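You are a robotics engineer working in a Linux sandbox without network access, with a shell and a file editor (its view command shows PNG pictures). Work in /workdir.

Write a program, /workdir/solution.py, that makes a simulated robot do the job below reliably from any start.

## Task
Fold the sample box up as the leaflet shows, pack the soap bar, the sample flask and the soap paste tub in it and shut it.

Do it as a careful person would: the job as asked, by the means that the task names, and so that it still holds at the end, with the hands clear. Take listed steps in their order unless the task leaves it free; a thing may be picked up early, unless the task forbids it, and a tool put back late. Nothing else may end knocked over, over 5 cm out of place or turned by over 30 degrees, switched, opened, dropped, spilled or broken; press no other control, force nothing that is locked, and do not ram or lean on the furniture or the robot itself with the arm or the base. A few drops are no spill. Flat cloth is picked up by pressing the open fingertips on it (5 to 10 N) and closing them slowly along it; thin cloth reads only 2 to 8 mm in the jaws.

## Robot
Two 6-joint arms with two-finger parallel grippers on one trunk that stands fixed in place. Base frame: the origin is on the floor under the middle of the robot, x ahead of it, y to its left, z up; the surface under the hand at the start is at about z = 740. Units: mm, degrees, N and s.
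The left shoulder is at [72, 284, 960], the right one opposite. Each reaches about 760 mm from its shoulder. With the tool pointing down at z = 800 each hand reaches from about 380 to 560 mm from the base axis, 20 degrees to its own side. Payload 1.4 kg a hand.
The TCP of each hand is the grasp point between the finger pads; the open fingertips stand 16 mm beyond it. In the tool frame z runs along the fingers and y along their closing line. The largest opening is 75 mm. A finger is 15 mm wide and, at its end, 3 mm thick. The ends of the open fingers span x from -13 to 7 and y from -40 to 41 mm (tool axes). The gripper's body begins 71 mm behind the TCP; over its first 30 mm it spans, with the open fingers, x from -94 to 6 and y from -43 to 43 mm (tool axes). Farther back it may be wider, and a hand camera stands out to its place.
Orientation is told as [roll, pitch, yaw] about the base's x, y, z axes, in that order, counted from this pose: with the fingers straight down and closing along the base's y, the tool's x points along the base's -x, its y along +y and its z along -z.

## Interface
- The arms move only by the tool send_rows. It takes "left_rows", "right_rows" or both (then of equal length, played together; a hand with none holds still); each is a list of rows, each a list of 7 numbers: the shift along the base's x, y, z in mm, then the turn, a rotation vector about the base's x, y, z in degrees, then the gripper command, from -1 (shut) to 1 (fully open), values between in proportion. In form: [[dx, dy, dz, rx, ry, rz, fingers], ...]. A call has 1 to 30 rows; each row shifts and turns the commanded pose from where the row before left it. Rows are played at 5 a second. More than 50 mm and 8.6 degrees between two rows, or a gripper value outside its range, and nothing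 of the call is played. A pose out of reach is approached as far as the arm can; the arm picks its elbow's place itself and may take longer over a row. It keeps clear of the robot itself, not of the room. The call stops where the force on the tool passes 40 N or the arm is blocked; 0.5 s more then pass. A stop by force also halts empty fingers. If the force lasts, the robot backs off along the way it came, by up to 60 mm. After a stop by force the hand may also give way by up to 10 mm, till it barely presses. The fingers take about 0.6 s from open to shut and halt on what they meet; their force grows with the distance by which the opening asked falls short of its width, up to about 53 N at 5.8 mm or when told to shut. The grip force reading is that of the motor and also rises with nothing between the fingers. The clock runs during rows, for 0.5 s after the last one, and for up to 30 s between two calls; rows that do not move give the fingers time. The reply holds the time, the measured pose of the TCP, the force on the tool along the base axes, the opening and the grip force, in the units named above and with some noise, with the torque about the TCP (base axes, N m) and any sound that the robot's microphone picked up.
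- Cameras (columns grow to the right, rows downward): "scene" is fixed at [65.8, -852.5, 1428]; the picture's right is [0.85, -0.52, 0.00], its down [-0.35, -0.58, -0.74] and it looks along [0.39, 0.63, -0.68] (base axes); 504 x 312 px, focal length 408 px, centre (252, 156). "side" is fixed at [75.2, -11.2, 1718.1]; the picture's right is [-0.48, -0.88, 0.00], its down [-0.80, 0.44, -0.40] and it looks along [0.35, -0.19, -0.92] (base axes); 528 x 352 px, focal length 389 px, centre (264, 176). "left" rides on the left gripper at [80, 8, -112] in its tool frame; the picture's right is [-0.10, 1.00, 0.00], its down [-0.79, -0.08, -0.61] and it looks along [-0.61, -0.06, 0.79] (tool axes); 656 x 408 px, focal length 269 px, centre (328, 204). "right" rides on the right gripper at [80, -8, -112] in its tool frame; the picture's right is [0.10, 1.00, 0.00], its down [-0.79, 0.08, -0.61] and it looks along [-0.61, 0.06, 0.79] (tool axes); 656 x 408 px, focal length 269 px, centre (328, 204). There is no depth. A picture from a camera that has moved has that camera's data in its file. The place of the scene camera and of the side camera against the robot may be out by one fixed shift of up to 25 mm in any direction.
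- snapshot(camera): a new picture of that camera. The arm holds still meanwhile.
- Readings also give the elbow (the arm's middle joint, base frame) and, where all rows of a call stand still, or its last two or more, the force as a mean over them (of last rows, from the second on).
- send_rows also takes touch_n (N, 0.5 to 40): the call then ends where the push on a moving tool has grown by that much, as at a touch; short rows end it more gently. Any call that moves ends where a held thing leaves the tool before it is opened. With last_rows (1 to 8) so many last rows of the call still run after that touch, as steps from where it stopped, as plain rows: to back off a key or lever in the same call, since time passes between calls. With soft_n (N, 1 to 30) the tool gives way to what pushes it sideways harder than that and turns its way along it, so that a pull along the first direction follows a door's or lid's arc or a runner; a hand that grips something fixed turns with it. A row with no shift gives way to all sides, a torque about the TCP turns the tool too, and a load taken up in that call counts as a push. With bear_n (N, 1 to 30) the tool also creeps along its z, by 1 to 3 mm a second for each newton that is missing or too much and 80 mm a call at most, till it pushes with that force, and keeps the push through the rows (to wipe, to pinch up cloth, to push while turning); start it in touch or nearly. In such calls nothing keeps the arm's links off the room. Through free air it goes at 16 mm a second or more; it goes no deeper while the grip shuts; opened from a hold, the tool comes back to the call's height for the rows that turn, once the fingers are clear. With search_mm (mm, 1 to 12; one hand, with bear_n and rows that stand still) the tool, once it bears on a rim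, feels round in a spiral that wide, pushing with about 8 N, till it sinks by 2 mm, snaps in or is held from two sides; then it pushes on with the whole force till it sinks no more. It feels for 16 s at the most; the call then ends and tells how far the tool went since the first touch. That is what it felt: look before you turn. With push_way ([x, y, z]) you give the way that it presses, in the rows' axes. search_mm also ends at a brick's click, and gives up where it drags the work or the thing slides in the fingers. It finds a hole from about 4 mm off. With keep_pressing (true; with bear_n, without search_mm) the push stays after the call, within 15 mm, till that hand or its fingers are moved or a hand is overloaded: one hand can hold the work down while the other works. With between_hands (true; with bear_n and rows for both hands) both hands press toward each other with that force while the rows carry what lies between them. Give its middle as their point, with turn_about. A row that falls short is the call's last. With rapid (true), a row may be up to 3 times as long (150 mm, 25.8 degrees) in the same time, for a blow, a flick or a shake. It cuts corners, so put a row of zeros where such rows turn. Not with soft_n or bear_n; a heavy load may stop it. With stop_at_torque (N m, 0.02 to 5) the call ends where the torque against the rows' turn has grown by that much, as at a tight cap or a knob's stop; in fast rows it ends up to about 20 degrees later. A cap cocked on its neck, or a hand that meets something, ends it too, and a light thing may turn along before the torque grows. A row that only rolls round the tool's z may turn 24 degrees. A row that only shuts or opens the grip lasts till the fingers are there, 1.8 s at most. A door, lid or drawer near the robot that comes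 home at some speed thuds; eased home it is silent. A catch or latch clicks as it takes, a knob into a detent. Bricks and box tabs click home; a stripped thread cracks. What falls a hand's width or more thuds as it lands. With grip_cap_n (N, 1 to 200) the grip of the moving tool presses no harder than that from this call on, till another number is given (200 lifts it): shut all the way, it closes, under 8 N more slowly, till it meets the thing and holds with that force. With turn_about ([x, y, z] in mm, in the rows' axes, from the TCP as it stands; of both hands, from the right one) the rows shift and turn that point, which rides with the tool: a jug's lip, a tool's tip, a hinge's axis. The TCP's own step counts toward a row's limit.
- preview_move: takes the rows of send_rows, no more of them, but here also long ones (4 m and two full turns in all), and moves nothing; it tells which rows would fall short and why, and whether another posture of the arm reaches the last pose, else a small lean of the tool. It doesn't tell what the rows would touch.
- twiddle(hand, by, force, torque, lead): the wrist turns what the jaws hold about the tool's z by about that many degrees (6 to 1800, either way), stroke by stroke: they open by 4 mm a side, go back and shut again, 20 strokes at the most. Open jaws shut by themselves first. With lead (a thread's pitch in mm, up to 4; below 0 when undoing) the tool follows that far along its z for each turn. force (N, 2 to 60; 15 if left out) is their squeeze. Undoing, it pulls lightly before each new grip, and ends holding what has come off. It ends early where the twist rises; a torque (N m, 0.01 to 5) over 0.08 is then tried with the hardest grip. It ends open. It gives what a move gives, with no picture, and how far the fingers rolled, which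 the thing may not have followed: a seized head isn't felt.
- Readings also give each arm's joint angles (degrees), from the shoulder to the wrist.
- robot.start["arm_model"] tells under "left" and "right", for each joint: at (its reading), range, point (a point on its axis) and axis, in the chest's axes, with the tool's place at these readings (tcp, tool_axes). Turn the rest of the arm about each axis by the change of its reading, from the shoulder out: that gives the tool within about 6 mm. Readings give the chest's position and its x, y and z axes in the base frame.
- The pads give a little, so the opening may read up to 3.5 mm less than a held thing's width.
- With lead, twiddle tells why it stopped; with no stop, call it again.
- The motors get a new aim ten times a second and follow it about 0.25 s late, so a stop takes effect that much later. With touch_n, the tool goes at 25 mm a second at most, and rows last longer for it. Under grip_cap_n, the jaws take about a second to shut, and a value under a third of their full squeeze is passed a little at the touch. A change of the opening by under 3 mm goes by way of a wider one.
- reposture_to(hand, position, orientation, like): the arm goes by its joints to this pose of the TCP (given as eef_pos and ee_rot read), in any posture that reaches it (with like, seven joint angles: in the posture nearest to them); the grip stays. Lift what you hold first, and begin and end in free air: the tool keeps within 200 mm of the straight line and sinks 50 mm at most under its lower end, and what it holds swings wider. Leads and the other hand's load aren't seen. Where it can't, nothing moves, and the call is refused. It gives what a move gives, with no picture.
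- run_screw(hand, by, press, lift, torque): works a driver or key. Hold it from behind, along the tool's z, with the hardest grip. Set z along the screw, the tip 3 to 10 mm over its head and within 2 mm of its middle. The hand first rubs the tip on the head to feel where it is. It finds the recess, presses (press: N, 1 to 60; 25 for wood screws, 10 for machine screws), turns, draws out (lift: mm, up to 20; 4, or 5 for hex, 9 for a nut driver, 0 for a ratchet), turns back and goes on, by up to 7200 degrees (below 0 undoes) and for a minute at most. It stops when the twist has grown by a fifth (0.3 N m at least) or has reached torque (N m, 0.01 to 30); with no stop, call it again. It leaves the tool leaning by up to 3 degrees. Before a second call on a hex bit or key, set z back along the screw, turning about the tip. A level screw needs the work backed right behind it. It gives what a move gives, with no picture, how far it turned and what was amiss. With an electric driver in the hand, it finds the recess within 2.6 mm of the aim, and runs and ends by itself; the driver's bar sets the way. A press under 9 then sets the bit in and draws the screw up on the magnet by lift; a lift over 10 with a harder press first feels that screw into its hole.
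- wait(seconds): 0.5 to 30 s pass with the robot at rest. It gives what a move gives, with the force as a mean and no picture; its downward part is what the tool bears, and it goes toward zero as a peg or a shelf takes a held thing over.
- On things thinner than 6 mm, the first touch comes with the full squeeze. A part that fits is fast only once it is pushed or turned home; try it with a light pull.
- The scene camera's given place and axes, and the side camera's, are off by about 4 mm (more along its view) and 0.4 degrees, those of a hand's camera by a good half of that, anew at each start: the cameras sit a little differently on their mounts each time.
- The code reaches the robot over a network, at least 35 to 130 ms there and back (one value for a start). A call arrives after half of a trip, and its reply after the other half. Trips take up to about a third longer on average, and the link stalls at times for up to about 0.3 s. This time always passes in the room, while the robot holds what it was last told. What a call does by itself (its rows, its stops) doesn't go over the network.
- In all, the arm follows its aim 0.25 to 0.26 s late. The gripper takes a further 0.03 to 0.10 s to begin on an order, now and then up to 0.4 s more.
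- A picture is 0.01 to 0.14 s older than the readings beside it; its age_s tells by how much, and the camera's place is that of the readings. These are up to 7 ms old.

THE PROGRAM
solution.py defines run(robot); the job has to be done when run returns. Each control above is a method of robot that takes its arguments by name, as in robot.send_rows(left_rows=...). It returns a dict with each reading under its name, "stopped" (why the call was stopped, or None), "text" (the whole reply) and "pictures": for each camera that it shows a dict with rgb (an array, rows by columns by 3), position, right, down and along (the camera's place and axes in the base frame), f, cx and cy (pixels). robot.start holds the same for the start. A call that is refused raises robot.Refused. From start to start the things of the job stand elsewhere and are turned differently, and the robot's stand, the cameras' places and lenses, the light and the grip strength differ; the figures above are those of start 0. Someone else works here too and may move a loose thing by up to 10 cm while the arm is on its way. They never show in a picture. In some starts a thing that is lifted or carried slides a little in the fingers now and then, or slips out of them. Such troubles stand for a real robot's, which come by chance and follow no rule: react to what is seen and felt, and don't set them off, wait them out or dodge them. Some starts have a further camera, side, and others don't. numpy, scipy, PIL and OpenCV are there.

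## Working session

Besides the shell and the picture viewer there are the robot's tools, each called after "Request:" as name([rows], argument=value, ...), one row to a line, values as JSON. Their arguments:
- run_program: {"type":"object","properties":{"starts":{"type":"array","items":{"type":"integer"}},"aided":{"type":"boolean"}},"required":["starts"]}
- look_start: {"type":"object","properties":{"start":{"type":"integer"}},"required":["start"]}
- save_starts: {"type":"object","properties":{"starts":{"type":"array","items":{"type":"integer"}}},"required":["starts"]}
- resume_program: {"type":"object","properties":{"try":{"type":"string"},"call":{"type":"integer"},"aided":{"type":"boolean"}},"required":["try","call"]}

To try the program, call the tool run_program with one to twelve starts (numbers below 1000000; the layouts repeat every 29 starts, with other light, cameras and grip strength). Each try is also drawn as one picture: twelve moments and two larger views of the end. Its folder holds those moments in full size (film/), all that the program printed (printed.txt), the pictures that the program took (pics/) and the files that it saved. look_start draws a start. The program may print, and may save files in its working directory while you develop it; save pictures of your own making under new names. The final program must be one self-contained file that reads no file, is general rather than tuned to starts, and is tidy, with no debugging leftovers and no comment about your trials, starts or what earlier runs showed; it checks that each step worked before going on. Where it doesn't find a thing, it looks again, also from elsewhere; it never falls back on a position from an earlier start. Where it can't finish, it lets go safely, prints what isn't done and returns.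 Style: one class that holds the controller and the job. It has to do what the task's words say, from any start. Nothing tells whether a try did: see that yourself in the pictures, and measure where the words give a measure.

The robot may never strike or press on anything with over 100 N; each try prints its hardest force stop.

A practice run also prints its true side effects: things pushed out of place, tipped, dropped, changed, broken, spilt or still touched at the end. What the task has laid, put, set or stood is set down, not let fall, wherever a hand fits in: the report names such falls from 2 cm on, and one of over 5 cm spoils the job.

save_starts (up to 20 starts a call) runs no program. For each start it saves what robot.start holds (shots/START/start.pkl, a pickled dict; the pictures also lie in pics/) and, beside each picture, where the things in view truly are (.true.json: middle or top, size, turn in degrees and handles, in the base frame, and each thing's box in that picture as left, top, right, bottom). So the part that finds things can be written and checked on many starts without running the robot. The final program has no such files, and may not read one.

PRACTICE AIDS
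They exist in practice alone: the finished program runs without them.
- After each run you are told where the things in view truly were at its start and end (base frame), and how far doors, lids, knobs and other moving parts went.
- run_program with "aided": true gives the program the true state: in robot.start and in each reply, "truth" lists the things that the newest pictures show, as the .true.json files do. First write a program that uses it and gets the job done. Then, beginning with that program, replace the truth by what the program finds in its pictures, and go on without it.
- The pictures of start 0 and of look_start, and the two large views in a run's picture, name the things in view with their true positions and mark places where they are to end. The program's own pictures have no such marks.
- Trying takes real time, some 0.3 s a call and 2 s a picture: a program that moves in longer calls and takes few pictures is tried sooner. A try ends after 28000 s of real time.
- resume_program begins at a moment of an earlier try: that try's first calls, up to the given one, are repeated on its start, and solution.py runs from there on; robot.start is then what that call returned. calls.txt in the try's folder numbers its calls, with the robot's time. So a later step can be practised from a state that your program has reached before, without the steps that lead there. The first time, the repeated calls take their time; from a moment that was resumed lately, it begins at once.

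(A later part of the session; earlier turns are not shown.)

```bash
cd /workdir; cat src/40_fold.py src/45_front.py; sed -n 15,75p src/00_head.py
```

```text
    # ---- folding

    def place_of(self, way, key):
        return self.box @ way.base @ key @ way.grip

    def go(self, way, *keys, push=FREE, **options):
        """Moves along keys of a stroke."""
        return self.move(way.hand, *(self.place_of(way, key) for key in keys), push=(self.box @ way.base)[:3, :3] @ push, **options)

    def follow(self, way, keys, **options):
        """Plays keys of a stroke, one a row."""
        rows = [(self.joints(way.hand, self.place_of(way, key)), width, np.r_[(self.box @ way.base)[:3, :3] @ push, FREE])
                for key, width, push in keys]
        return self.play({way.hand: rows}, **options)

    def reached(self, way):
        """The key of a stroke at which the hand truly is."""
        return inverse(self.box @ way.base) @ self.tip(way.hand) @ inverse(way.grip)

    def come_to(self, way, key, width):
        goal = self.joints(way.hand, self.place_of(way, key))
        if not self.travel(way.hand, goal, width):
            self.arms[way.hand].misses.append(goal)
            raise InterruptedError("the arm was stopped on its way")

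    def approach(self, way, key, width):
        """Comes to a stroke's first key and takes a last look at the box from there."""
        self.come_to(way, key, width)
        self.check_box(way)

    def check_box(self, way):
        """Sets the box's place right by a hand's camera; it must still be near where it was."""
        state, found, against = refine_box([self.look(way.hand)], self.box_state(), np.r_[4, 4, 2, np.full(len(PANELS), 1.5)])
        box = on_table(*state[:3])
        if against > 0.4 * found + 40 or np.linalg.norm(gap(self.box @ way.base, box @ way.base)) > 15:
            raise InterruptedError("the box is not where it was")
        self.put_box(box)

    def press(self, way, key, force, at=FREE):
        """Sets the fingertips down gently at a key and presses there."""
        self.go(way, shift(0, 0, 6) @ key, speed=30)
        self.settle(way.hand, 3.5, 2)
        self.go(way, key, push=-3 * EZ, speed=5)
        if not self.bear(way.hand, -force * EZ, at):
            self.arms[way.hand].misses.append(self.arms[way.hand].aim)
            raise InterruptedError("the arm could not press there")

    def hold_down(self, hold, force=HOLD):
        self.approach(hold, shift(0, 0, 25), 0)
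        self.press(hold, np.eye(4), force)

    def along(self, name):
        """Bases along the part of a crease where its panel has the full width, with their costs."""
        places = np.linspace(-1, 1, 5) * (24 if "wing" in name or name in FRONT else 50)
        return shift(0, 15 * ("wing" in name), 0) @ self.crease(name) @ shift(places, 0, 0), (places / 100) ** 2

    def lift_stroke(self, name, tilt, least=0):
        length = PANELS[name][4]
        keys = [(lift_pose(-3, length, 25), length + 18, FREE), (lift_pose(-3, length), length + 18, -PRESS * EZ),
                (lift_pose(45, length - 4), length + 4, -PRESS * EZ)]
        keys += [(turn(EX, part) @ pinch_pose(length, least), least, -4 * EZ) for part in (0, tilt)]
        return make_stroke(*self.along(name), jaw_grips(range(-30, 31, 10)), keys, FRONT[:3] if name in FRONT else (name,))

    def lift(self, name, way):
        """Grips a flat panel between its edge and its crease and tilts it up."""
        length, outward = PANELS[name][4], np.sign(way.grip[1, 1]) * EY
        way = SimpleNamespace(**vars(way) | {"base": way.base @ shift(0, (0, 2.5, -1.5)[self.variant % 3], 0)})

        def held():
            return self.reading[way.hand + "_gripper_force"] > 8 and self.reading[way.hand + "_width"] > length - 16

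        self.approach(way, lift_pose(-3, length, 25), length + 18)
        self.press(way, lift_pose(-3, length, 1), 10, at=-16 * outward)
        self.grip(way.hand, length + 4, grip_cap_n=200)
        sink = np.clip(self.reached(way)[2, 3] - 2, -8, 0)
        self.go(way, lift_pose(-2, length, sink + 1), push=-PRESS * EZ, at=-12 * outward)
        self.grip(way.hand, length - 22, grip_cap_n=(19, 16, 22, 16)[self.variant % 4])
        width = self.reading[way.hand + "_width"]
        if held():
            self.go(way, *(lift_pose(part, width, sink - 1) for part in np.linspace(0, 45, 4)), push=-PRESS * EZ, at=-width / 2 * outward, speed=30)
            self.note(self.robot.wait(seconds=12))
        lifted, width = held(), self.reading[way.hand + "_width"]
        self.grip(way.hand, width + 7, grip_cap_n=200)
        if not lifted:
            raise InterruptedError("the card slipped out of the fingers")
        self.go(way, *(lift_pose(part, width + 7, 1) for part in (30, 15, 0)), push=-6 * EZ, at=-width / 2 * outward, speed=30)
        self.angles[name] = 23

    def straddle(self, name, way):
        """Lowers the jaws over a panel that stands ajar."""
        width = ajar_width(self.angles[name])
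        key = pinch_pose(PANELS[name][4], width)
        self.approach(way, shift(0, 0, 35) @ key, width + 22)
        self.go(way, key, speed=30)

    def pinch_up(self, name, way, angle):
        """Shuts the jaws on a panel that stands ajar, which sets it upright, and bends it on to an angle."""
        length = PANELS[name][4]
        widths = np.linspace(min(length - 8, ajar_width(self.angles[name]) + 6), 0, 15)
        keys = [(pinch_pose(length, width), 0, -5 * EZ) for width in widths]
        self.grip(way.hand, 0, grip_cap_n=18)
        self.follow(way, keys, grip_cap_n=35)
        self.check_card(way.hand)
        tilted = turn(EX, np.linspace(0, angle - 90, 5)) @ keys[-1][0]
        self.go(way, *tilted, push=-6 * EZ, speed=30)
        self.note(self.robot.wait(seconds=15))
        self.angles[name] = rest_angle(angle)
        self.go(way, *tilted[::-1], push=-4 * EZ, speed=40)
        self.grip(way.hand, 30, grip_cap_n=200)
        self.go(way, shift(0, 0, 35) @ tilted[0])

    def check_card(self, hand):
        if not 1 < self.reading[hand + "_width"] < 9:
            raise InterruptedError("the card is not between the fingers")

    def flatten(self, name, way, angle):
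        """Presses a standing panel over to an angle with the back of the leaning fingers."""
        def key(part):
            edge = carry(turn(EX, part), (0, PANELS[name][4], -CARD / 2))
            tip = edge - carry(turn(EX, max(part, 142)), 11 * EY)
            return shift(*tip) @ turn(EX, 42) @ shift(0, 3, 0), 0, -np.interp(part, (80, 95), (3, 8)) * EZ

        self.approach(way, shift(0, 6, 25) @ key(80)[0], 0)
        self.go(way, key(80)[0], speed=25)
        self.follow(way, [key(part) for part in range(80, 126, 2)])
        for part in range(126, 176, 2):
            self.follow(way, [key(part)])
            tip = self.reached(way)[:3, 3]
            if np.degrees(np.arctan2(tip[2] + 1.5, tip[1])) > angle:
                break
        self.note(self.robot.wait(seconds=10))
        self.angles[name] = rest_angle(angle)
        self.go(way, *(key(back)[0] for back in (part, 140, 120)), shift(0, 6, 25) @ key(100)[0], speed=40)

    @staticmethod
    def ear_pose(name, angle, height=0):
        """Jaws astride an ear at an angle, from the foot of its crease."""
        return turn(EZ, np.prod(np.sign(PANELS[name][1])) * angle) @ shift(37, 0, 31 + height)

    def ear_stroke(self, name, start, end):
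        """Jaws that turn an ear, held so that the fingers' broad end is not wedged between ear and side."""
        across, along = np.sign(PANELS[name][1])
        base = shift(91.5 * across, 78.2 * along, CARD / 2) @ turn(EY, 3 * across) @ turn(EZ, 90 * along)
        keys = [(self.ear_pose(name, start, 40), 36, FREE)] + [(self.ear_pose(name, a), 30, FREE) for a in np.linspace(start, end, 5)]
        grips, costs = jaw_grips()
        wedged = (grips[:, 0, 0] > 0) & (grips[:, 0, 2] > (0.05 if end > 125 else 0.4 if end > 85 else 1))
        return make_stroke([base], [0], (grips[~wedged], costs[~wedged]), keys, (name, PANELS[name][0]))

    def twist_ear(self, name, way, start, end):
        """Pinches an ear and turns it about its crease."""
        self.approach(way, self.ear_pose(name, start, 40), 36)
        self.go(way, self.ear_pose(name, start), speed=40)
        self.settle(way.hand, 2.5)
        self.grip(way.hand, 0, grip_cap_n=45)
        self.check_card(way.hand)
        back = max(start, 0.6 * end)
        self.follow(way, [(self.ear_pose(name, angle), 0, -4 * EZ) for angle in np.linspace(start, end, int(end - start) // 4)])
        self.note(self.robot.wait(seconds=10))
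        self.angles[name] = rest_angle(end)
        self.follow(way, [(self.ear_pose(name, angle), 0, -4 * EZ) for angle in np.linspace(end, back, 12)])
        self.go(way)
        self.grip(way.hand, 30, grip_cap_n=200)
        self.go(way, self.ear_pose(name, back, 40))

    def pinch_grips(self, name, places, depth=20):
        """Jaws astride a raised panel."""
        grips, costs = jaw_grips()
        edge = self.crease(name) @ turn(EX, self.angles[name] - 90) @ shift(places, 0, PANELS[name][4] - depth)
        return (edge[:, None] @ grips).reshape(-1, 4, 4), np.tile(costs, len(places))

    def carry_way(self, box, route):
        """The best way to slide the box along a route by one of its sides."""
        keys, ways = [(shift(0, 0, 30), 30, FREE)] + [(inverse(box) @ pose, 30, FREE) for pose in (box, *route)], []
        for name in SIDES:
            grips, costs = self.pinch_grips(name, (-45, 0, 45))
            clear = clearance(hand_balls(box @ grips, 30), self.room + self.loose_blocks(box, (name,))) > 6
            if self.angles[name] > 40 and clear.any():
                moving = *PANELS, *filter(self.is_inside, self.items)
                ways.append(self.plan(make_stroke([np.eye(4)], [0], (grips[clear], costs[clear]), keys, moving), box))
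        return min(filter(None, ways), key=lambda way: way.cost, default=None)

    def slide_box(self, route):
        """Slides the box along a route, in several goes where one grip cannot take it all the way."""
        while route:
            legs = (route[:count] for count in range(len(route), 0, -1))
            way, leg = next(((way, leg) for leg in legs if (way := self.carry_way(self.box, leg))), (None, None))
            if not way:
                return
            keys, route = inverse(self.box) @ np.array(leg), route[len(leg):]
            self.approach(way, shift(0, 0, 30), 30)
            self.go(way, np.eye(4), speed=40)
            self.grip(way.hand, 0, grip_cap_n=30)
            self.check_card(way.hand)
            if not self.go(way, *shift(0, 0, 1.5) @ keys, speed=50):
                self.put_box(self.box @ self.reached(way))
                raise InterruptedError("the box did not come along")
            self.settle(way.hand, 3)
            self.grip(way.hand, 30, grip_cap_n=200)
            self.go(way, shift(0, 0, 35) @ keys[-1])
            self.put_box(self.box @ keys[-1])
            self.withdraw()
            self.observe()

    def put_box(self, pose):
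        """Notes a new pose of the box, and so of the samples in it."""
        box = on_table(*pose[:2, 3], heading(pose))
        self.items.update({name: box @ inverse(self.box) @ self.items[name] for name in self.items if self.is_inside(name)})
        self.box = box

    @staticmethod
    def raise_key(angle):
        """A key with a fingertip under the inner wall, pushing the front wall up to an angle."""
        edge = carry(turn(EX, angle) @ shift(0, 49.1, 0) @ turn(EX, np.interp(angle, (0, 10), (30, 40))), (0, 52.6, -4.5))
        tip = edge - carry(turn(EX, max(72, angle + 40)), np.interp(angle, (4, 40, 88), (16, 25, 21)) * EY)
        tip = np.maximum(tip - np.interp(angle, (0, 16), (6, 0)) * EY, (0, -99, 3))
        push = carry(turn(EX, np.interp(angle, (30, 88), (55, 120))), np.interp(angle, (-1, 12, 40, 60), (0, 4.5, 3.2, 2.8)) * EZ)
        width = np.interp(angle, (35, 80), (0, 50))
        return shift(*tip) @ turn(EX, -np.interp(angle, (5, 40), (27, 35))) @ shift(0, width / 2, 0), width, push

    @staticmethod
    def hook_key(angle):
        """A key with the fingers astride the corner of front wall and inner wall, pushing it up to an angle."""
        tip = carry(turn(EX, angle), (0, np.interp(angle, (50, 86), (42, 38)), -2))
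        return shift(*tip) @ turn(EX, -45) @ shift(0, -17, 0), 34, carry(turn(EX, angle + 15), angle / 35 * EZ)

    @staticmethod
    def roll_key(angle):
        """A key with the inner fingertip rolling the inner wall over while the other comes to back the front wall."""
        tilt, width, inward, down = (np.interp(angle, (40, 55, 75, 100, 130), values) for values in (
            (35, 35, 30, 18, 8), (50, 48, 41, 34, 27), (2.8, 3, 2.4, 1.8, 2), (2, 5, 7, 8.5, 10)))
        tip = carry(shift(0, 1.5, 55.6) @ turn(EX, angle), (0, 2.5, 27))
        return shift(*tip) @ turn(EX, -tilt) @ shift(0, width / 2, 0), width, (0, -inward, -down)

    def raise_keys(self):
        """The keys that push the front wall up from where it stands, after one at which the fingers are still clear of it."""
        wall = self.angles["front wall"]
        low = wall < 15 or sum(self.angles[name] for name in FRONT[:3]) < 75
        keys = list(map(self.raise_key, range(-1, 90, 2)) if low else map(self.hook_key, np.linspace(wall - 5, 86, 32)))
        return [(shift(0, 24 if low else 50, 0) @ keys[0][0], keys[0][1], FREE), *keys]

    def roll_stroke(self):
        """Jaws near one end of the front wall, with the gripper's body over the other end, where it comes down at last."""
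        clear, *keys = self.raise_keys()
        keys = [(shift(0, 0, 25) @ clear[0], *clear[1:]), clear, keys[8], keys[30], self.roll_key(50), self.roll_key(95),
                (shift(0, -3.4, 15), 26, -10 * EZ), (shift(0, -3.4, 8), 12, -15 * EZ), (shift(0, -3.4, 66), 30, FREE)]
        place, pitch, flip = grid((-45, -65), range(-20, 11, 10), (0, 180))
        pitches = np.where(np.arange(len(keys)) < len(keys) - 2, pitch[:, None], 20)
        grips = (turn(EZ, flip) @ shift(place, 0, 1))[:, None] @ turn(EY, pitches) @ DOWN
        return make_stroke([self.crease("front wall")], [0], (grips, (pitch / 30) ** 2 + (place / 100) ** 2), keys, FRONT + SIDES)

    def roll_front(self, way):
        """Pushes the front wall up, rolls the inner wall over the ears and pinches both together."""
        (clear, width, _), *keys = self.raise_keys()
        self.approach(way, shift(0, 0, 25) @ clear, width)
        self.go(way, clear, speed=40)
        self.settle(way.hand, 2)
        self.go(way, keys[0][0], speed=25)
        self.follow(way, keys)
        hook = np.clip(self.angles["wall top"] + self.angles["inner wall"], 40, 80)
        for chunk in np.array_split(np.linspace(hook, 130, 30), 3):
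            if abs((self.tip(way.hand) - self.aim(way.hand))[2, 3]) > 20:
                raise InterruptedError("the fingers slipped off the inner wall")
            self.follow(way, [self.roll_key(angle) for angle in chunk])
        keys = [(shift(0, y, z) @ turn(EX, tilt), 0, -10 * EZ) for y, z, tilt in np.linspace((-8, 30, -6), (-3.4, 22, 0), 5)]
        self.follow(way, keys, grip_cap_n=30)
        self.grip(way.hand, 0)
        self.grip(way.hand, 0, grip_cap_n=200)
        self.note(self.robot.wait(seconds=4))
        if not 6.5 < self.reading[way.hand + "_width"] < 12:
            raise InterruptedError("the inner wall did not come down")
        self.angles.update(dict.fromkeys(FRONT[:3], 90))

    def lock_front(self, way):
        """Bears on the rolled wall with the gripper's body, and squeezes it till its tabs click into the floor."""
        key = shift(0, self.reached(way)[1, 3] + 3.4, 0) @ way.keys[-2]
        self.grip(way.hand, 13)
        self.go(way, key, speed=25)
        for force in (14, 23, 25, 27, 27, 27):
            self.go(way, key, push=-force * EZ, at=RAIL)
            self.locked = self.clicks > 1
            self.grip(way.hand, 0)
            self.grip(way.hand, 13)
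            if self.locked:
                self.angles.update(dict.fromkeys(FRONT + SIDES, 89.5))
                break
        self.go(way)
        self.grip(way.hand, 30)
        self.go(way, way.keys[-1])

HANDS = ("left", "right")
SIGN = {"left": 1, "right": -1}
OTHER = {"left": "right", "right": "left"}
EX, EY, EZ = np.eye(3)
DOWN = np.diag([-1.0, 1.0, -1.0, 1.0])
TABLE = 740.0
CARD = 2.8
TIP = 16.0
HOLD = 20.0
STEADY = 12.0
PRESS = 23.0
BITE = 14.0
FORK, WIDE_FORK = 46.0, 74.0
TUCK = 110.0
SHOULDER = 28.0
LONGEST_LEAD = 112.0
FREE = np.zeros(3)
RAIL = np.array([-94.0, 0, -82])
STIFFNESS = np.array([80.0, 80, 80, 10, 10, 10])
FRICTION = np.array([0.43, 0.66, 0.88, 0.97, 0.78, 0.75])
LOAD_FRICTION = np.array([0, 0.073, 0, 0, 0, 0])
SAG = np.array([0, 0.025, 0.02, 0, 1.1, 0])
JOINT_RANGE = np.array([[-148, 173], [-88, 118], [2, 175], [-88, 88], [2, 178], [-118, 118]], float)
LINKS = ((20, 0, 0), (0, 0, 264), (245, 0, 60), (74, 0, 0), (0, 0, 0), (166.3 + TIP, 0, -44))
BODY = [(np.eye(4), (-400, -450, 790), (182, 450, 875)), (np.eye(4), (0, -45, 0), (105, 45, 1800)),
        (np.eye(4), (0, 240, 860), (120, 360, 1010)), (np.eye(4), (0, -360, 860), (120, -240, 1010))]
REST = np.array([-10.0, -12, 95, 80, 90, 0])
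FINGER_BALLS = np.array([(-6, 12, -66, 13), (-45, 12, -68, 12), (-84, 12, -78, 12), (-2, 6, -38, 8), (-17, 5, -36, 7),
                         (-33, 5, -45, 7), (-22, 2, -26, 4), (-62, 8, -70, 10)], float)
HAND_BALLS = np.array([(x, y, -89, 14) for x in (-11, -47, -83) for y in (-32, 0, 32)]
                      + [(-44, 0, z, 30) for z in (-120, -150, -182)] + [(30, 0, -137, 12), (84, 0, -134, 22)], float)
ARM_BALLS = {1: np.array([(0, 0, z, 42) for z in (140, 200, 264)], float),
             2: np.array([(x, 0, 60, 36) for x in (60, 110, 155, 200, 245)], float),
             3: np.array([(74, 0, 72, 40), (35, 0, 25, 32)], float)}

CELL, MAP = 7, 170
# The free part of the mat, from the middle of the leaflet; x points to the wall behind it.
MAT = np.array([(100, -545), (100, -210), (-96, -210), (-96, 210), (100, 210), (100, 535), (-450, 535), (-450, -545)], float)
# Each panel: its parent, the middle of its crease, the way it lies from there, its half length and its width.
PANELS = {
    "left side": ("floor", (-91.5, 0), 180, 78.2, 49), "right side": ("floor", (91.5, 0), 0, 78.2, 49),
    "left front ear": ("left side", (-115.8, -78.2), -90, 22.7, 58.8),
    "right front ear": ("right side", (115.8, -78.2), -90, 22.7, 58.8),
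    "left back ear": ("left side", (-115.8, 78.2), 90, 22.7, 55.3),
    "right back ear": ("right side", (115.8, 78.2), 90, 22.7, 55.3),
    "front wall": ("floor", (0, -81.5), -90, 90.5, 49.1), "wall top": ("front wall", (0, -130.6), -90, 87, 6.8),
    "inner wall": ("wall top", (0, -137.4), -90, 87, 45.8), "back wall": ("floor", (0, 81.5), 90, 90.5, 49),
    "lid": ("back wall", (0, 130.5), 90, 87, 152.9), "lid flap": ("lid", (0, 283.4), 90, 80, 40.1),
    "left lid wing": ("lid", (-87, 207), 180, 69, 39), "right lid wing": ("lid", (87, 207), 0, 69, 39)}
SIDES, EARS, WINGS = (tuple(name for name in PANELS if kind in name) for kind in ("side", "ear", "wing"))
FRONT = ("front wall", "wall top", "inner wall", "left front ear", "right front ear")
LID = ("back wall", "lid", "lid flap", "left lid wing", "right lid wing")
# Each sample: its size, the places across the box that it may take, and its place along the box.
SAMPLES = {"sample flask": ((100, 42, 21), (-18, 0, 18), 44), "soap bar": ((78, 50, 22), (-33, 33), -18),
           "soap paste tub": ((55, 55, 21), (-44, 44, -40, 40), -20)}
# The colours of each sample: a hue, how far it may be off, and the least saturation.
HUES = {"sample flask": ((210, 22, 0.5), (355, 12, 0.5)), "soap bar": ((130, 25, 0.45),), "soap paste tub": ((22, 11, 0.45),)}
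# Half of the flat blank's outline, from the middle of its floor; the lid lies toward +y.
OUTLINE = np.array([
    (0, -183.2), (32.5, -183.2), (34.5, -186.2), (66.5, -186.2), (68.5, -183.2), (87, -183.2), (87, -138),
    (np.nan, np.nan), (93, -137), (129, -137), (138.5, -115), (138.5, -78.2), (140.5, -78.2), (140.5, 78.2),
```

```bash
cd /workdir; cat src/05_strokes.py; for s in 094_start31:20 094_start55:20 095_start41:22 095_start45:17 095_start32:18 094_start41:24 094_start54:23 094_start44:19 095_start43:17 095_start62:17; do echo $s; dev/st ${s%:*} ${s#*:} | grep " way " | tail -2; done
```

```text
def make_stroke(bases, base_costs, grips, keys, touches=(), alone=0, sweep=(FREE,)):
    """What a hand has to do: for one base and one grip, its fingertips pass base @ key @ grip for all keys.

    A key is a pose, an opening and a push in the base's axes; grips come with their costs, and may change from key to key.
    At the last keys, as many as alone says, the other hand is no longer in the way. The card passes the points of the sweep.
    """
    poses, widths, pushes = (np.array(part, float) for part in zip(*keys))
    return SimpleNamespace(bases=np.array(bases), base_costs=np.array(base_costs), grips=grips[0].reshape(len(grips[0]), -1, 4, 4),
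                           grip_costs=grips[1], keys=poses, widths=widths, pushes=pushes, touches=touches, sweep=np.array(sweep),
                           shared=np.arange(len(keys)) < len(keys) - alone)


def jaw_grips(pitches=range(-40, 41, 10)):
    """Hands that point down and close along y, pitched about that line."""
    pitch, flip = grid(pitches, (0, 180))
    return shift(0, 0, 5.5 * np.abs(np.sin(np.radians(pitch)))) @ turn(EY, pitch) @ turn(EZ, flip) @ DOWN, (pitch / 30) ** 2


def sample_grips(name, askew):
    """Jaws across a sample, from the middle of its underside; askew, also off its middle and off its axes."""
    length, width, _ = SAMPLES[name][0]
    oblong, offsets = length > width, np.linspace(-1, 1, 9) * (length / 2 - 3) * askew
    yaws = range(0, 180, 15) if not oblong else (-30, -15, 0, 15, 30) if askew else (0,)
    pitches = np.outer((-1, 1), (0, 10, 20, 30, 40, 45 * askew, 50))
    x, yaw, roll, pitch, flip = grid(np.unique(offsets), yaws, range(-10, 11, 10 - 5 * askew), np.unique(pitches), (0, 180))
    grips = turn(EZ, yaw * (1 - oblong)) @ shift(x, 0, 12 + 0.55 * np.abs(roll)) @ turn(EZ, yaw * oblong)
    grips = grips @ turn(EX, roll) @ turn(EY, pitch) @ turn(EZ, flip) @ DOWN @ shift(0, 0, 7)
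    firm = np.linalg.norm(grips[:, :2, 3], axis=1) < length / 2 - (9 if oblong else 20)
    if name == "sample flask":
        on_cap = (np.abs(grips[:, 0, 3] - 42) < 1) & (np.abs(yaw) < 20)
        firm = firm & (grips[:, 0, 3] < SHOULDER - 8 - 0.37 * np.abs(yaw)) | on_cap
    return grips[firm], ((pitch / 45) ** 2 + (roll / 9) ** 2 + (4.5 * x / length) ** 2 + (yaw / 20) ** 2 * oblong)[firm]


def sample_stroke(name, places, grips, touches=()):
    """Open jaws that come down round a sample at one of some places, which come with their costs."""
    keys = [(shift(0, 0, height), SAMPLES[name][0][1] + 12, FREE) for height in (35, 0)]
    return make_stroke(*places, grips, keys, (name, *touches))


def stick_grips(leans, yaws=range(0, 360, 45)):
    """Shut hands that point down or lean in any direction."""
    lean, way, yaw = grid(leans, range(0, 360, 30), yaws)
    keep = (lean > 0) | (way == 0)
    return (turn(EZ, way) @ turn(EY, lean) @ turn(EZ, yaw - way) @ DOWN)[keep], (lean[keep] / 40) ** 2


def tip_corner(pose, direction):
    """The corner of the shut fingertips that stands out farthest in a direction."""
    return pose[..., :3, 3] + (pose[..., :3, :3] * (np.clip(5 * (direction @ pose[..., :3, :3]), -1, 1) * (5.5, 3, 0))[..., None, :]).sum(-1)


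def on_corner(grips):
    return shift(*-tip_corner(grips, -EZ).T) @ grips


def hold_stroke(places=(0, 35), force=HOLD):
    """Pressing the shut fingertips on flat card, at one of some places along the box."""
    x, y = grid((-45, 0, 45), places)
    grips, costs = stick_grips((0, 20, 40, 55), range(0, 360, 60))
    return make_stroke(shift(x, y, CARD), (x / 100) ** 2, (on_corner(grips), costs), [(np.eye(4), 0, -force * EZ)])


def lift_pose(tilt, width, height=0):
    """Jaws across a panel, tilted about the fingertip that stands in its crease."""
    return shift(0, 0, height) @ turn(EX, tilt) @ shift(0, width / 2, 0)


def ajar_width(angle):
    """The opening at which upright jaws hold a panel at an angle."""
    return 2 + BITE / np.tan(np.radians(np.clip(angle, 15, 90)))


def pinch_pose(length, width):
    """Upright jaws that hold a panel between a pad on its edge and a fingertip on its face."""
    angle = np.arctan2(BITE, max(width - 2, 0))
    return shift(0, length * np.cos(angle) + (CARD - max(width, CARD)) / 2, max(1, length * np.sin(angle) - BITE))


def view_stroke(target, distances, width=75):
    """Holding the hand's camera on a point of the box."""
    grips, _ = stick_grips((0, 20, 40), range(0, 360, 30))
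    distances = np.array(distances, float)
    grips = grips[:, None] @ shift(0.42 * distances - 80, 0, 128 - 0.91 * distances)
    grips = grips.reshape(-1, 4, 4)
    costs = 5 * (1 + grips[:, 2, :3] @ (-0.42, 0, 0.91))
    high = grips[:, 2, 3] + target[2] - width / 2 * np.abs(grips[:, 2, 1]) > 45
    return make_stroke([shift(*target)], [0], (grips[high], costs[high]), [(np.eye(4), width, FREE)])


def detour(hand, start, goal, lack):
    """Two sets of joint angles by way of which an arm has room: first sought above the straight way, then round the best so far."""
    def toll(starts, ends):
        return np.linalg.norm((ends - starts) * (1, 1, 1, 0.6, 0.6, 0.4), axis=-1) + 100 * lack(starts, ends)

    limits, random = (JOINT_RANGE[:, 0] + (5, 5, 30, 5, 5, 5), JOINT_RANGE[:, 1] - 5), np.random.default_rng(0)
    part, up, back = grid((0, 0.3, 0.7, 1), (40, 100, 170, 240), (0, 0.5))
    between = start + np.outer(part, goal - start)
    nodes = joints_for(hand, shift(0, 0, up) @ forward(hand, between + np.outer(back, (0, 1, 1, 1, 1, 0)) * (REST - between))).clip(*limits)
    first, last = toll(start, nodes), toll(nodes, goal)
    a, b = np.array(grid(np.argsort(first)[:12], np.argsort(last)[:12]), int)
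    pairs, tolls = np.array([nodes[a], nodes[b]]), first[a] + toll(nodes[a], nodes[b]) + last[b]
    for spread in (10, 20, 5, 10, 30, 10, 20, 5):
        best = pairs[:, tolls.argmin()]
        if lack(np.array([start, *best]), np.array([*best, goal])).max() < 5:
            break
        steps = random.normal(0, spread, (2, 60, 6)) * (random.random((2, 60, 1)) < 0.7)
        pairs = np.concatenate([best[:, None], (best[:, None] + steps).clip(*limits)], 1)
        tolls = toll(start, pairs[0]) + toll(*pairs) + toll(pairs[1], goal)
    return pairs[:, tolls.argmin()]


def furniture(table, margin):
    """The leaflet, two walls and the things on the next table, as blocks."""
    board = table @ shift(-96, 0, 0) @ turn(EY, 36)
    blocks = [(board, (0, -212, 0), (20, 212, 330)), (board, (0, -170, 0), (200, 170, 330)), (table, (100, -999, -700), (999, 999, 999)),
              (table, (-999, 535, -700), (999, 999, 999)), (table, (-380, -999, -700), (999, -565, 170))]
    return [(pose, np.subtract(low, margin), np.add(high, margin)) for pose, low, high in blocks]


094_start31:20
 way left cost 5.40 base [0. 0. 0.] z [-0.1 0. -1.] x [-0. -1. -0.]
 way right cost 4.69 base [45. 0. 2.8] z [-0. -0.6 -0.8] x [-0.5 0.7 -0.6]
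094_start55:20
 way left cost 4.16 base [0. 0. 0.] z [-0.1 0.2 -1.] x [-0. -1. -0.2]
 way right cost 3.65 base [45. 0. 2.8] z [-0. -0.6 -0.8] x [-0.5 0.7 -0.6]
095_start41:22
 way left cost 4.74 base [0. 0. 0.] z [-0.1 0. -1.] x [-0. -1. -0.]
 way right cost 3.47 base [0. 0. 2.8] z [-0.3 -0.6 -0.8] x [-0.6 0.8 -0.3]
095_start45:17
 way right cost 4.29 base [0. 0. 0.] z [0. 0.2 -1.] x [-0. 1. 0.2]
 way left cost 3.52 base [-45. 0. 2.8] z [-0. -0.6 -0.8] x [0.5 0.7 -0.6]
095_start32:18
 way left cost 3.80 base [0. 0. 0.] z [-0.1 0.5 -0.8] x [-0.1 -0.9 -0.5]
 way right cost 2.08 base [0. 0. 2.8] z [-0.6 -0.3 -0.8] x [0.3 0.8 -0.6]
094_start41:24
 way left cost 5.97 base [0. 0. 0.] z [-0.1 0.2 -1.] x [-0. -1. -0.2]
 way right cost 4.95 base [45. 35. 2.8] z [-0.6 -0.3 -0.8] x [0.8 -0.1 -0.6]
094_start54:23
 way left cost 4.99 base [0. 0. 0.] z [-0.2 0.3 -0.9] x [-0.1 -0.9 -0.3]
 way right cost 3.21 base [45. 35. 2.8] z [-0.3 -0.2 -0.9] x [-0.5 0.9 -0.]
094_start44:19
 way left cost 5.21 base [0. 0. 0.] z [-0.1 0.2 -1.] x [0. 1. 0.2]
 way right cost 1.15 base [45. 35. 2.8] z [-0.2 -0.3 -0.9] x [-0.5 0.8 -0.2]
095_start43:17
 way left cost 3.66 base [0. 0. 0.] z [-0.1 0.3 -0.9] x [-0. -0.9 -0.3]
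 way right cost 2.17 base [0. 0. 2.8] z [-0.6 0. -0.8] x [0.8 -0. -0.6]
095_start62:17
 way left cost 3.42 base [0. 0. 0.] z [0.2 0. -1.] x [-0. 1. 0.]
 way right cost 1.56 base [-45. 0. 2.8] z [0.2 0.3 -0.9] x [0.5 -0.8 -0.2]
```

```bash
cd /workdir; W=400 dev/st 095_start31 15 16 | sed -E 's/ (ask|bar|tub|let)\([^)]*\)//g' | grep -v sure | cut -c1-170 | awk '/ way /{c++} c>=2' | grep -v ' w7[45]\.' | tail -62;  W=400 dev/st 095_start58 11 | sed -E 's/ (ask|bar|tub|let)\([^)]*\)//g' | grep -v sure | cut -c1-170 | grep -v ' w7[45]\.'| tail -22
```

```text
712  R[0 32 10] e[-2.4 0.9 -3.] F[-1 -6 -2] w0.0 g39
713  R[0 32 4] e[-1.2 0.8 -0.3] F[0 2 4] w0.0 g39 box(367 226 741 y151 t0) bw=0
714  R[0 32 4] e[-0.9 1.3 -1.1] F[0 0 8] w0.0 g38
715  R[0 32 4] e[-1.7 1.8 -1.7] F[0 3 10] w0.0 g38
716  R[0 32 4] e[-1.8 2.5 -2.5] F[0 4 13] w0.0 g39
717  R[0 32 4] e[-1.8 2.9 -2.9] F[0 1 15] w0.0 g39
718  R[0 32 4] e[-1.7 3.2 -2.9] F[1 1 17] w0.0 g39
719  L[45 -192 33] e[1.6 0.8 -2.3] F[2 5 1] w0.0 g39
 vis chk [2.3 -1.5 0.3]
721  L[45 -192 8] e[-0.4 0.3 0.6] F[-1 1 2] w0.0 g40
722  L[45 -168 8] e[-0. -6.5 -0.8] F[-2 -6 -1] w0.0 g39 iw=33
724  L[45 -87 64] e[2.7 -1.8 -1.2] F[-2 -7 1] w49.4 g0 fw=22 iw=98 wt=10
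725  L[45 -78 59] e[2.6 -3.8 -12.2] F[-1 -7 1] w47.9 g0 fw=16 iw=125
726  L[45 -73 51] e[1.7 -6.5 -15.] F[-1 -6 0] w34.6 g1 fw=18 iw=136 wt=9
727  L[45 -74 41] e[0.8 0.5 -15.5] F[-2 -5 -1] w27.6 g0 fw=15 iw=149 wt=7
728  L[45 -78 24] e[-0.8 1.1 -10.] F[-4 -3 3] w2.3 g32 Rfe=90 Rs=85 fw=14 iw=85 wt=-0
729  L[45 -78 24] e[-0.8 1.1 -10.] F[-4 -3 3] w2.3 g31
730  L[45 -78 24] e[-0.8 1.2 -10.1] F[-4 -4 2] w2.0 g51
!! failed the inner wall did not come down
732  L[45 -78 24] e[-0.5 1.1 -9.3] F[-3 -3 -6] w2.0 g51
733  L[45 -78 24] e[-0.1 0.7 -9.9] F[0 0 0] w16.1 g0 Rfe=88 Rs=84
734  R[-3 34 4] e[-3. -0.2 0.1] F[0 7 4] w0.0 g39 box(368 226 741 y151 t0)
735  L[45 -78 40] e[-3.3 -1.6 0.6] F[0 0 -3] w16.1 g0
736  L[121 -63 311] e[0.8 -0.5 0.9] F[-2 0 2] w16.1 g0 box(368 227 741 y151 t0)
737  R[-3 47 38] e[-4.6 0.5 0.1] F[1 -8 -1] w0.0 g39
739  R[-209 539 311] e[0.2 -1.4 2.1] F[-2 -2 2] w0.0 g39
 vis obs 14s [1.7 -0. 0.3]
MARK 15 call 746
== STEP 16 roll the front wall over
 way left cost 5.42 base [0. -81.5 1.4] z [-0.2 -0. -1.] x [1. 0. -0.2]
 way right cost 4.25 base [0. 35. 2.8] z [0.3 -0.6 -0.8] x [-0.9 -0.1 -0.3]
747  R[5 33 31] e[4.4 2.9 -2.1] F[0 0 2] w0.0 g39
 vis chk [3.3 1.4 0.1]
749  R[5 33 12] e[2.7 -0.8 5.2] F[-1 -1 2] w0.0 g38
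750  R[5 33 12] e[-0.5 -1.1 1.6] F[-1 0 1] w0.0 g39
751  R[5 33 6] e[-0.8 1.8 -0.3] F[1 4 7] w0.0 g38
752  R[5 33 6] e[-0.8 1.9 -0.5] F[1 4 8] w0.0 g39
753  R[5 33 6] e[-1.1 2.3 -0.9] F[0 3 9] w0.0 g38
754  R[5 33 6] e[-1.4 2.4 -1.1] F[0 4 10] w0.0 g39
755  R[5 33 6] e[-1.5 2.8 -1.4] F[0 3 12] w0.0 g38
756  R[5 33 6] e[-1.2 2.9 -1.5] F[0 4 12] w0.0 g38
757  L[45 -192 33] e[1.5 0.3 -2.7] F[3 5 2] w0.0 g36
 vis chk [4.4 -3.9 0.4]
759  L[45 -192 8] e[-0.3 -1.4 -0.3] F[3 6 1] w0.0 g36
760  L[45 -168 8] e[1.2 1.1 -2.8] F[-4 -5 -2] w0.0 g36
762  L[45 -87 64] e[4.5 11.6 -1.4] F[-2 -4 -2] w49.6 g0 fw=12 wt=1
763  L[45 -73 52] e[7.1 6.2 -15.1] F[-2 -3 -1] w35.0 g0
764  L[45 -72 46] e[10.7 10.5 -14.7] F[-3 -3 -1] w31.0 g0 Rfe=90 Rs=83
765  L[45 -74 41] e[13.9 14.5 -13.8] F[-3 -4 -2] w27.9 g0 Rfe=98 Rs=81
766  L[45 -78 24] e[12.8 3.5 -8.7] F[-1 -3 3] w1.7 g52 Rfe=90 Rs=82
767  L[45 -78 24] e[12.9 3.3 -8.7] F[-2 -2 2] w2.3 g32
768  L[45 -78 24] e[12.8 3.5 -8.8] F[-2 -3 1] w2.0 g51
!! failed the inner wall did not come down
770  L[45 -78 24] e[12.4 3.2 -8.2] F[-1 -2 -6] w2.0 g51 box(368 228 742 y151 t0)
771  L[45 -78 24] e[7.9 1.3 -3.4] F[-1 -1 -2] w16.1 g0 Rfe=88 box(368 228 741 y151 t0)
772  R[4 38 6] e[-0.8 -0.8 0.6] F[0 2 5] w0.0 g38 box(369 228 741 y151 t0)
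773  L[48 -78 40] e[-0.4 -2.7 0.6] F[0 1 -3] w16.1 g0
774  L[119 -60 311] e[1.1 -0.2 1.] F[0 1 -3] w16.1 g0 Lbe=88 box(369 229 741 y151 t0)
775  R[-7 57 32] e[-3.8 -2.3 1.9] F[0 -6 -2] w0.0 g38 box(369 228 742 y151 t0) lid=-1
776  R[-210 543 311] e[-0.5 0.5 4.1] F[-2 -1 2] w0.0 g38
 vis obs 9s [0.8 1.2 0.6]
MARK 16 call 783
 vis chk [-0.4 -3.5 -0.9]
425  L[65 -192 8] e[-2. -1.2 1.8] F[4 2 1] w0.1 g41
426  L[65 -192 8] e[-4.5 -1.7 -0.2] F[-3 -1 -2] w0.1 g41
427  L[65 -192 8] e[2.4 -0.5 -0.9] F[-3 -1 -2] w0.1 g41
428  L[65 -192 8] e[1. 0.2 0.1] F[0 -1 -2] w0.1 g41
429  L[65 -168 8] e[1.2 -8.7 2.4] F[-2 -7 0] w0.1 g41 iw=31
431  L[65 -87 64] e[0.8 4.7 4.3] F[-3 -3 0] w49.8 g0 fw=77 iw=50 wt=9
432  L[65 -78 59] e[-0.2 4.9 -0.8] F[0 0 2] w44.5 g1 iw=68 wt=12
433  L[65 -73 51] e[0.2 6.7 0.7] F[4 -2 7] w35.5 g3 Rfe=101 Rs=76 fw=88 iw=78 wt=10
434  L[65 -74 41] e[0.4 11.6 10.5] F[3 -4 15] w28.3 g8 Lfe=118 Ls=81 Rfe=109 Rs=79 fw=93 iw=82 wt=8
435  L[65 -78 24] e[0.2 14.7 26.7] F[4 -4 24] w26.4 g30 Lfe=116 Rs=80 fw=94 iw=85
436  L[65 -78 24] e[0.2 14.6 26.7] F[3 -4 24] w26.6 g30 fw=93 iw=86
437  L[65 -78 24] e[-0.2 6.4 31.] F[0 -3 28] w0.0 g38 Lfe=113 Rfe=110 Rs=81 iw=76 wt=11
!! failed the inner wall did not come down
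439  L[65 -78 24] e[-0.3 6.6 31.4] F[0 -2 20] w0.0 g39 Rfe=109 Rs=80 iw=74
440  R[4 34 7] e[1.9 5.9 -3.6] F[4 7 10] w0.0 g39
441  L[65 -78 40] e[-0.8 2.6 17.9] F[-2 0 6] w0.0 g38 Lfe=91 Rfe=91 Rs=77 fw=91 iw=60 wt=5
442  L[183 -339 309] e[1.5 -2.2 2.7] F[0 2 -3] w0.0 g38 Lfe=90 Rfe=89 box(326 -35 741 y161 t0) fw=53 iw=47 wt=2
443  R[3 56 32] e[1.4 0.1 1.6] F[-1 -3 -2] w0.0 g40 Lbe=89
444  R[-60 310 315] e[0.6 -1.8 2.2] F[1 -2 -4] w0.0 g40
 vis obs 7s [-0.1 0.8 -0.2]
MARK 11 call 451
```

```bash
cd /workdir; grep -n "^ *72[0-5] " runs/095_start31/log.txt | cut -c1-220; grep -A3 "== STEP 15" runs/095_start31/log.txt | cut -c1-150; dev/st 095_start31 15 | grep " way "; cat dev/mv.py; python3 dev/mv.py 095_start31 721 724 | cut -c1-200 | head -30; for d in runs/09[45]_*; do grep -E "aim\[ *-?[46]5 +-168 +[0-9]+\]|aim\[ *-?[46]5 +-8[67] +6[0-9]\]" $d/log.txt | head -2 | sed -E 's/  */ /g; s/ (ask|bar|tub|let|box)\([^)]*\)//g' | cut -d' ' -f3- | cut -c1-90 | tr '\n' ' '; echo ${d: -11}; done
```

```text
919:720 look left 
921:721 1956.5 L aim[  45 -192    8] e[-0.4  0.3  0.6] F[-1  1  2] w0.0 g40 
922:722 1958.1 L aim[  45 -168    8] e[-0.  -6.5 -0.8] F[-2 -6 -1] w0.0 g39 iw=33
923:724 1968.7 L aim[ 45 -87  64] e[ 2.7 -1.8 -1.2] F[-2 -7  1] w49.4 g0 fw=22 iw=98 wt=10
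924:725 1971.6 L aim[ 45 -78  59] e[  2.6  -3.8 -12.2] F[-1 -7  1] w47.9 g0 fw=16 iw=125
== STEP 15 roll the front wall over
=to [-355. -120.   60.]
690 1889.2 L aim[-94 -45  60] e[ 0.3  1.7 -0.5] F[0 0 1] w30.1 g0 
691 look left 
 way left cost 5.18 base [0. -81.5 1.4] z [0. 0. -1.] x [1. 0. 0.]
 way right cost 2.74 base [0. 35. 2.8] z [-0. -0.3 -0.9] x [-1. 0. 0.]
exec(open('/workdir/dev/lib.py').read())
d=glob.glob(f'runs/{sys.argv[1]}*')[0];fh=open(d+'/moves.pk','rb')
for l in open(d+'/log.txt'):
    for _ in range(l.count(' aim[')):
        x=pickle.load(fh)
        if int(sys.argv[2])<=int(l.split()[0])<=int(sys.argv[3]): print(l.split()[0],x[0],'q',x[3],'sent-q',x[4]-x[3],'body %.0f %.0f'%tuple(clearance(arm_balls(x[0],q,58),BODY) for q in x[3:5]))
721 left q [-21.4  64.7  59.5  76.7  73.1 -52.7] sent-q [-0.4  1.5  0.5 -0.8 -0.4 -0.8] body 35 36
722 left q [-19.6  60.1  68.4  71.   72.7 -51. ] sent-q [ 1.  -1.9  1.4 -0.5 -1.   1. ] body 34 34
724 left q [-13.6  47.5  83.3  74.3  65.8 -47.5] sent-q [ 1.1 -1.2  1.1  0.1 -3.   1. ] body 33 33
L aim[ 45 -168 8] e[ 2.7 -10.7 -1.2] F[ 0 -7 -1] w0.0 g38 iw=23 wt=1 L aim[ 45 -87 64] e[4.6 9.7 3. ] F[-2 -6 0] w49.1 g0 fw=84 iw=44 wt=9 094_start31
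R aim[ 45 -168 8] e[ 1.2 -8.7 -4. ] F[ 0 -7 4] w0.2 g45 Ls=83 wt=-0 R aim[ 45 -87 64] e[0.1 7.2 5.5] F[ 0 -6 2] w50.2 g0 Rfe=89 fw=85 iw=46 wt=7 094_start32
L aim[ 45 -168 8] e[ -0. -15.1 -4.7] F[ 3 -7 3] w0.0 g42 iw=16 wt=-2 L aim[ 45 -87 64] e[0.9 0.6 5.9] F[ 3 -4 2] w50.2 g0 fw=75 iw=49 wt=10 094_start38
L aim[ 65 -168 8] e[ 0.4 -9.9 1.3] F[-2 -7 0] w0.1 g36 fw=0 iw=26 wt=0 L aim[ 65 -87 64] e[-0.2 9.1 2.2] F[-4 -4 0] w49.8 g0 fw=86 iw=45 wt=8 094_start40
L aim[ 45 -168 8] e[ 1.4 -6.2 -1. ] F[-1 -7 -1] w0.0 g36 iw=32 wt=1 L aim[ 45 -87 64] e[2.6 8.8 1.7] F[-3 -5 0] w50.6 g0 Rfe=89 fw=83 iw=49 wt=8 094_start41
L aim[ 65 -168 8] e[ 1.9 -15.5 -0.5] F[-1 -6 0] w0.2 g37 iw=23 wt=0 L aim[ 65 -87 64] e[1.2 4.4 3.7] F[-4 -3 -1] w50.0 g0 fw=88 iw=40 wt=8 094_start43
L aim[ 45 -168 8] e[ 1. -5.7 -0.6] F[-2 -6 0] w0.0 g42 iw=34 L aim[ 45 -87 64] e[ 2.3 3.4 -1.1] F[-4 -5 0] w50.4 g0 fw=81 iw=56 wt=8 094_start44
L aim[ 65 -168 8] e[ 4.6 -9.7 -1. ] F[-2 -6 -2] w0.0 g40 fw=0 iw=32 wt=1 L aim[ 65 -87 64] e[4.4 4.3 2.1] F[-4 -5 0] w49.3 g0 Lfe=91 Rfe=91 fw=91 iw=42 wt=7 094_start48
L aim[ 65 -168 8] e[ 1.5 -9.8 -0.5] F[ 0 -7 -1] w0.0 g36 iw=25 L aim[ 65 -87 64] e[1.1 8.4 1.9] F[-3 -4 0] w49.6 g0 fw=86 iw=45 wt=8 094_start49
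L aim[ 45 -168 8] e[ 1.1 -7.1 -2.2] F[-2 -7 -2] w0.4 g39 iw=30 L aim[ 45 -87 64] e[4.7 4.8 4.8] F[-3 -5 0] w49.3 g0 Lfe=87 Rfe=86 fw=75 iw=52 wt=9 094_start52
L aim[ 65 -168 8] e[ 0.9 -11. -0.6] F[ 0 -6 0] w0.1 g44 iw=22 L aim[ 65 -87 64] e[0.4 6.5 3. ] F[-2 -4 0] w49.4 g0 fw=83 iw=44 wt=9 094_start54
L aim[ 45 -168 8] e[ 1.4 -10.8 -0. ] F[ 0 -8 -2] w0.0 g40 iw=27 wt=1 L aim[ 45 -87 64] e[3.2 9.1 2.8] F[-2 -5 0] w49.2 g0 Rfe=89 fw=89 iw=41 wt=7 094_start55
L aim[ 45 -168 8] e[-0. -6.5 -0.8] F[-2 -6 -1] w0.0 g39 iw=33 L aim[ 45 -87 64] e[ 2.7 -1.8 -1.2] F[-2 -7 1] w49.4 g0 fw=22 iw=98 wt=10 095_start31
L aim[ 45 -168 8] e[-1.3 -5.8 -1.5] F[ 3 -4 3] w0.0 g44 wt=0 L aim[ 45 -87 64] e[-0.3 5. 4. ] F[ 3 -3 2] w49.9 g0 fw=75 iw=58 wt=8 095_start32
L aim[ 65 -168 8] e[ 3. -12.5 -3.8] F[-1 -7 0] w0.0 g38 iw=22 L aim[ 65 -87 64] e[2.9 7. 0.5] F[-3 -4 0] w50.5 g0 Lfe=91 Rfe=90 fw=90 iw=39 wt=8 095_start38
L aim[ 45 -168 8] e[ -0.3 -12.6 1.7] F[ 0 -7 -1] w0.0 g36 iw=23 wt=-0 L aim[ 45 -87 64] e[1.6 5.9 5.1] F[-4 -5 0] w49.7 g0 fw=80 iw=48 wt=9 095_start41
R aim[ -65 -168 8] e[ -2.4 -10.3 -0.7] F[ 2 -6 0] w0.0 g36 iw=23 wt=-0 R aim[-65 -87 64] e[-2.3 8.3 2.6] F[ 3 -3 0] w50.0 g0 fw=85 iw=41 wt=9 095_start42
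L aim[ 65 -168 8] e[ 4.5 -13.5 -3.5] F[-1 -7 0] w0.0 g38  L aim[ 65 -87 64] e[0.2 9.6 1.1] F[-4 -4 0] w50.2 g0 Lfe=90 Rfe=90 fw=89 iw=42 wt=8 095_start43
R aim[ -65 -168 8] e[ -3.6 -12.2 1.2] F[ 3 -8 -1] w0.0 g39 iw=22 R aim[-65 -87 64] e[-1.9 9.2 4.6] F[ 4 -3 0] w50.3 g0 fw=82 iw=46 wt=9 095_start45
L aim[ 65 -168 8] e[ -0.1 -13.8 -0.1] F[-1 -6 -1] w0.0 g36 fw=0 iw=24 L aim[ 65 -87 64] e[-0.5 6.2 2.5] F[-3 -4 0] w49.5 g0 fw=84 iw=48 wt=9 095_start50
L aim[ 65 -168 8] e[ 2. -10.6 -3.4] F[-2 -6 0] w0.0 g41 the left forearm leant on somethin L aim[ 65 -87 64] e[2.4 5.4 2.6] F[-4 -4 0] w49.5 g0 Lfe=89 Rfe=89 fw=85 iw=42 wt=8 095_start54
L aim[ 45 -168 8] e[ 0.1 -5.6 -0.2] F[-2 -8 -2] w0.0 g42 iw=36 wt=1 L aim[ 45 -87 64] e[0.9 8.3 0.5] F[-3 -6 -1] w49.1 g0 fw=82 iw=55 wt=8 095_start56
L aim[ 65 -168 8] e[ 1.2 -8.7 2.4] F[-2 -7 0] w0.1 g41 iw=31 L aim[ 65 -87 64] e[0.8 4.7 4.3] F[-3 -3 0] w49.8 g0 fw=77 iw=50 wt=9 095_start58
R aim[ -65 -168 8] e[-3.7 -7.4 -0.5] F[ 3 -6 -1] w0.0 g38 iw=28 wt=1 R aim[-65 -87 64] e[-3.7 7.3 4.1] F[ 4 -3 1] w49.5 g0 fw=85 iw=41 wt=8 095_start62
```

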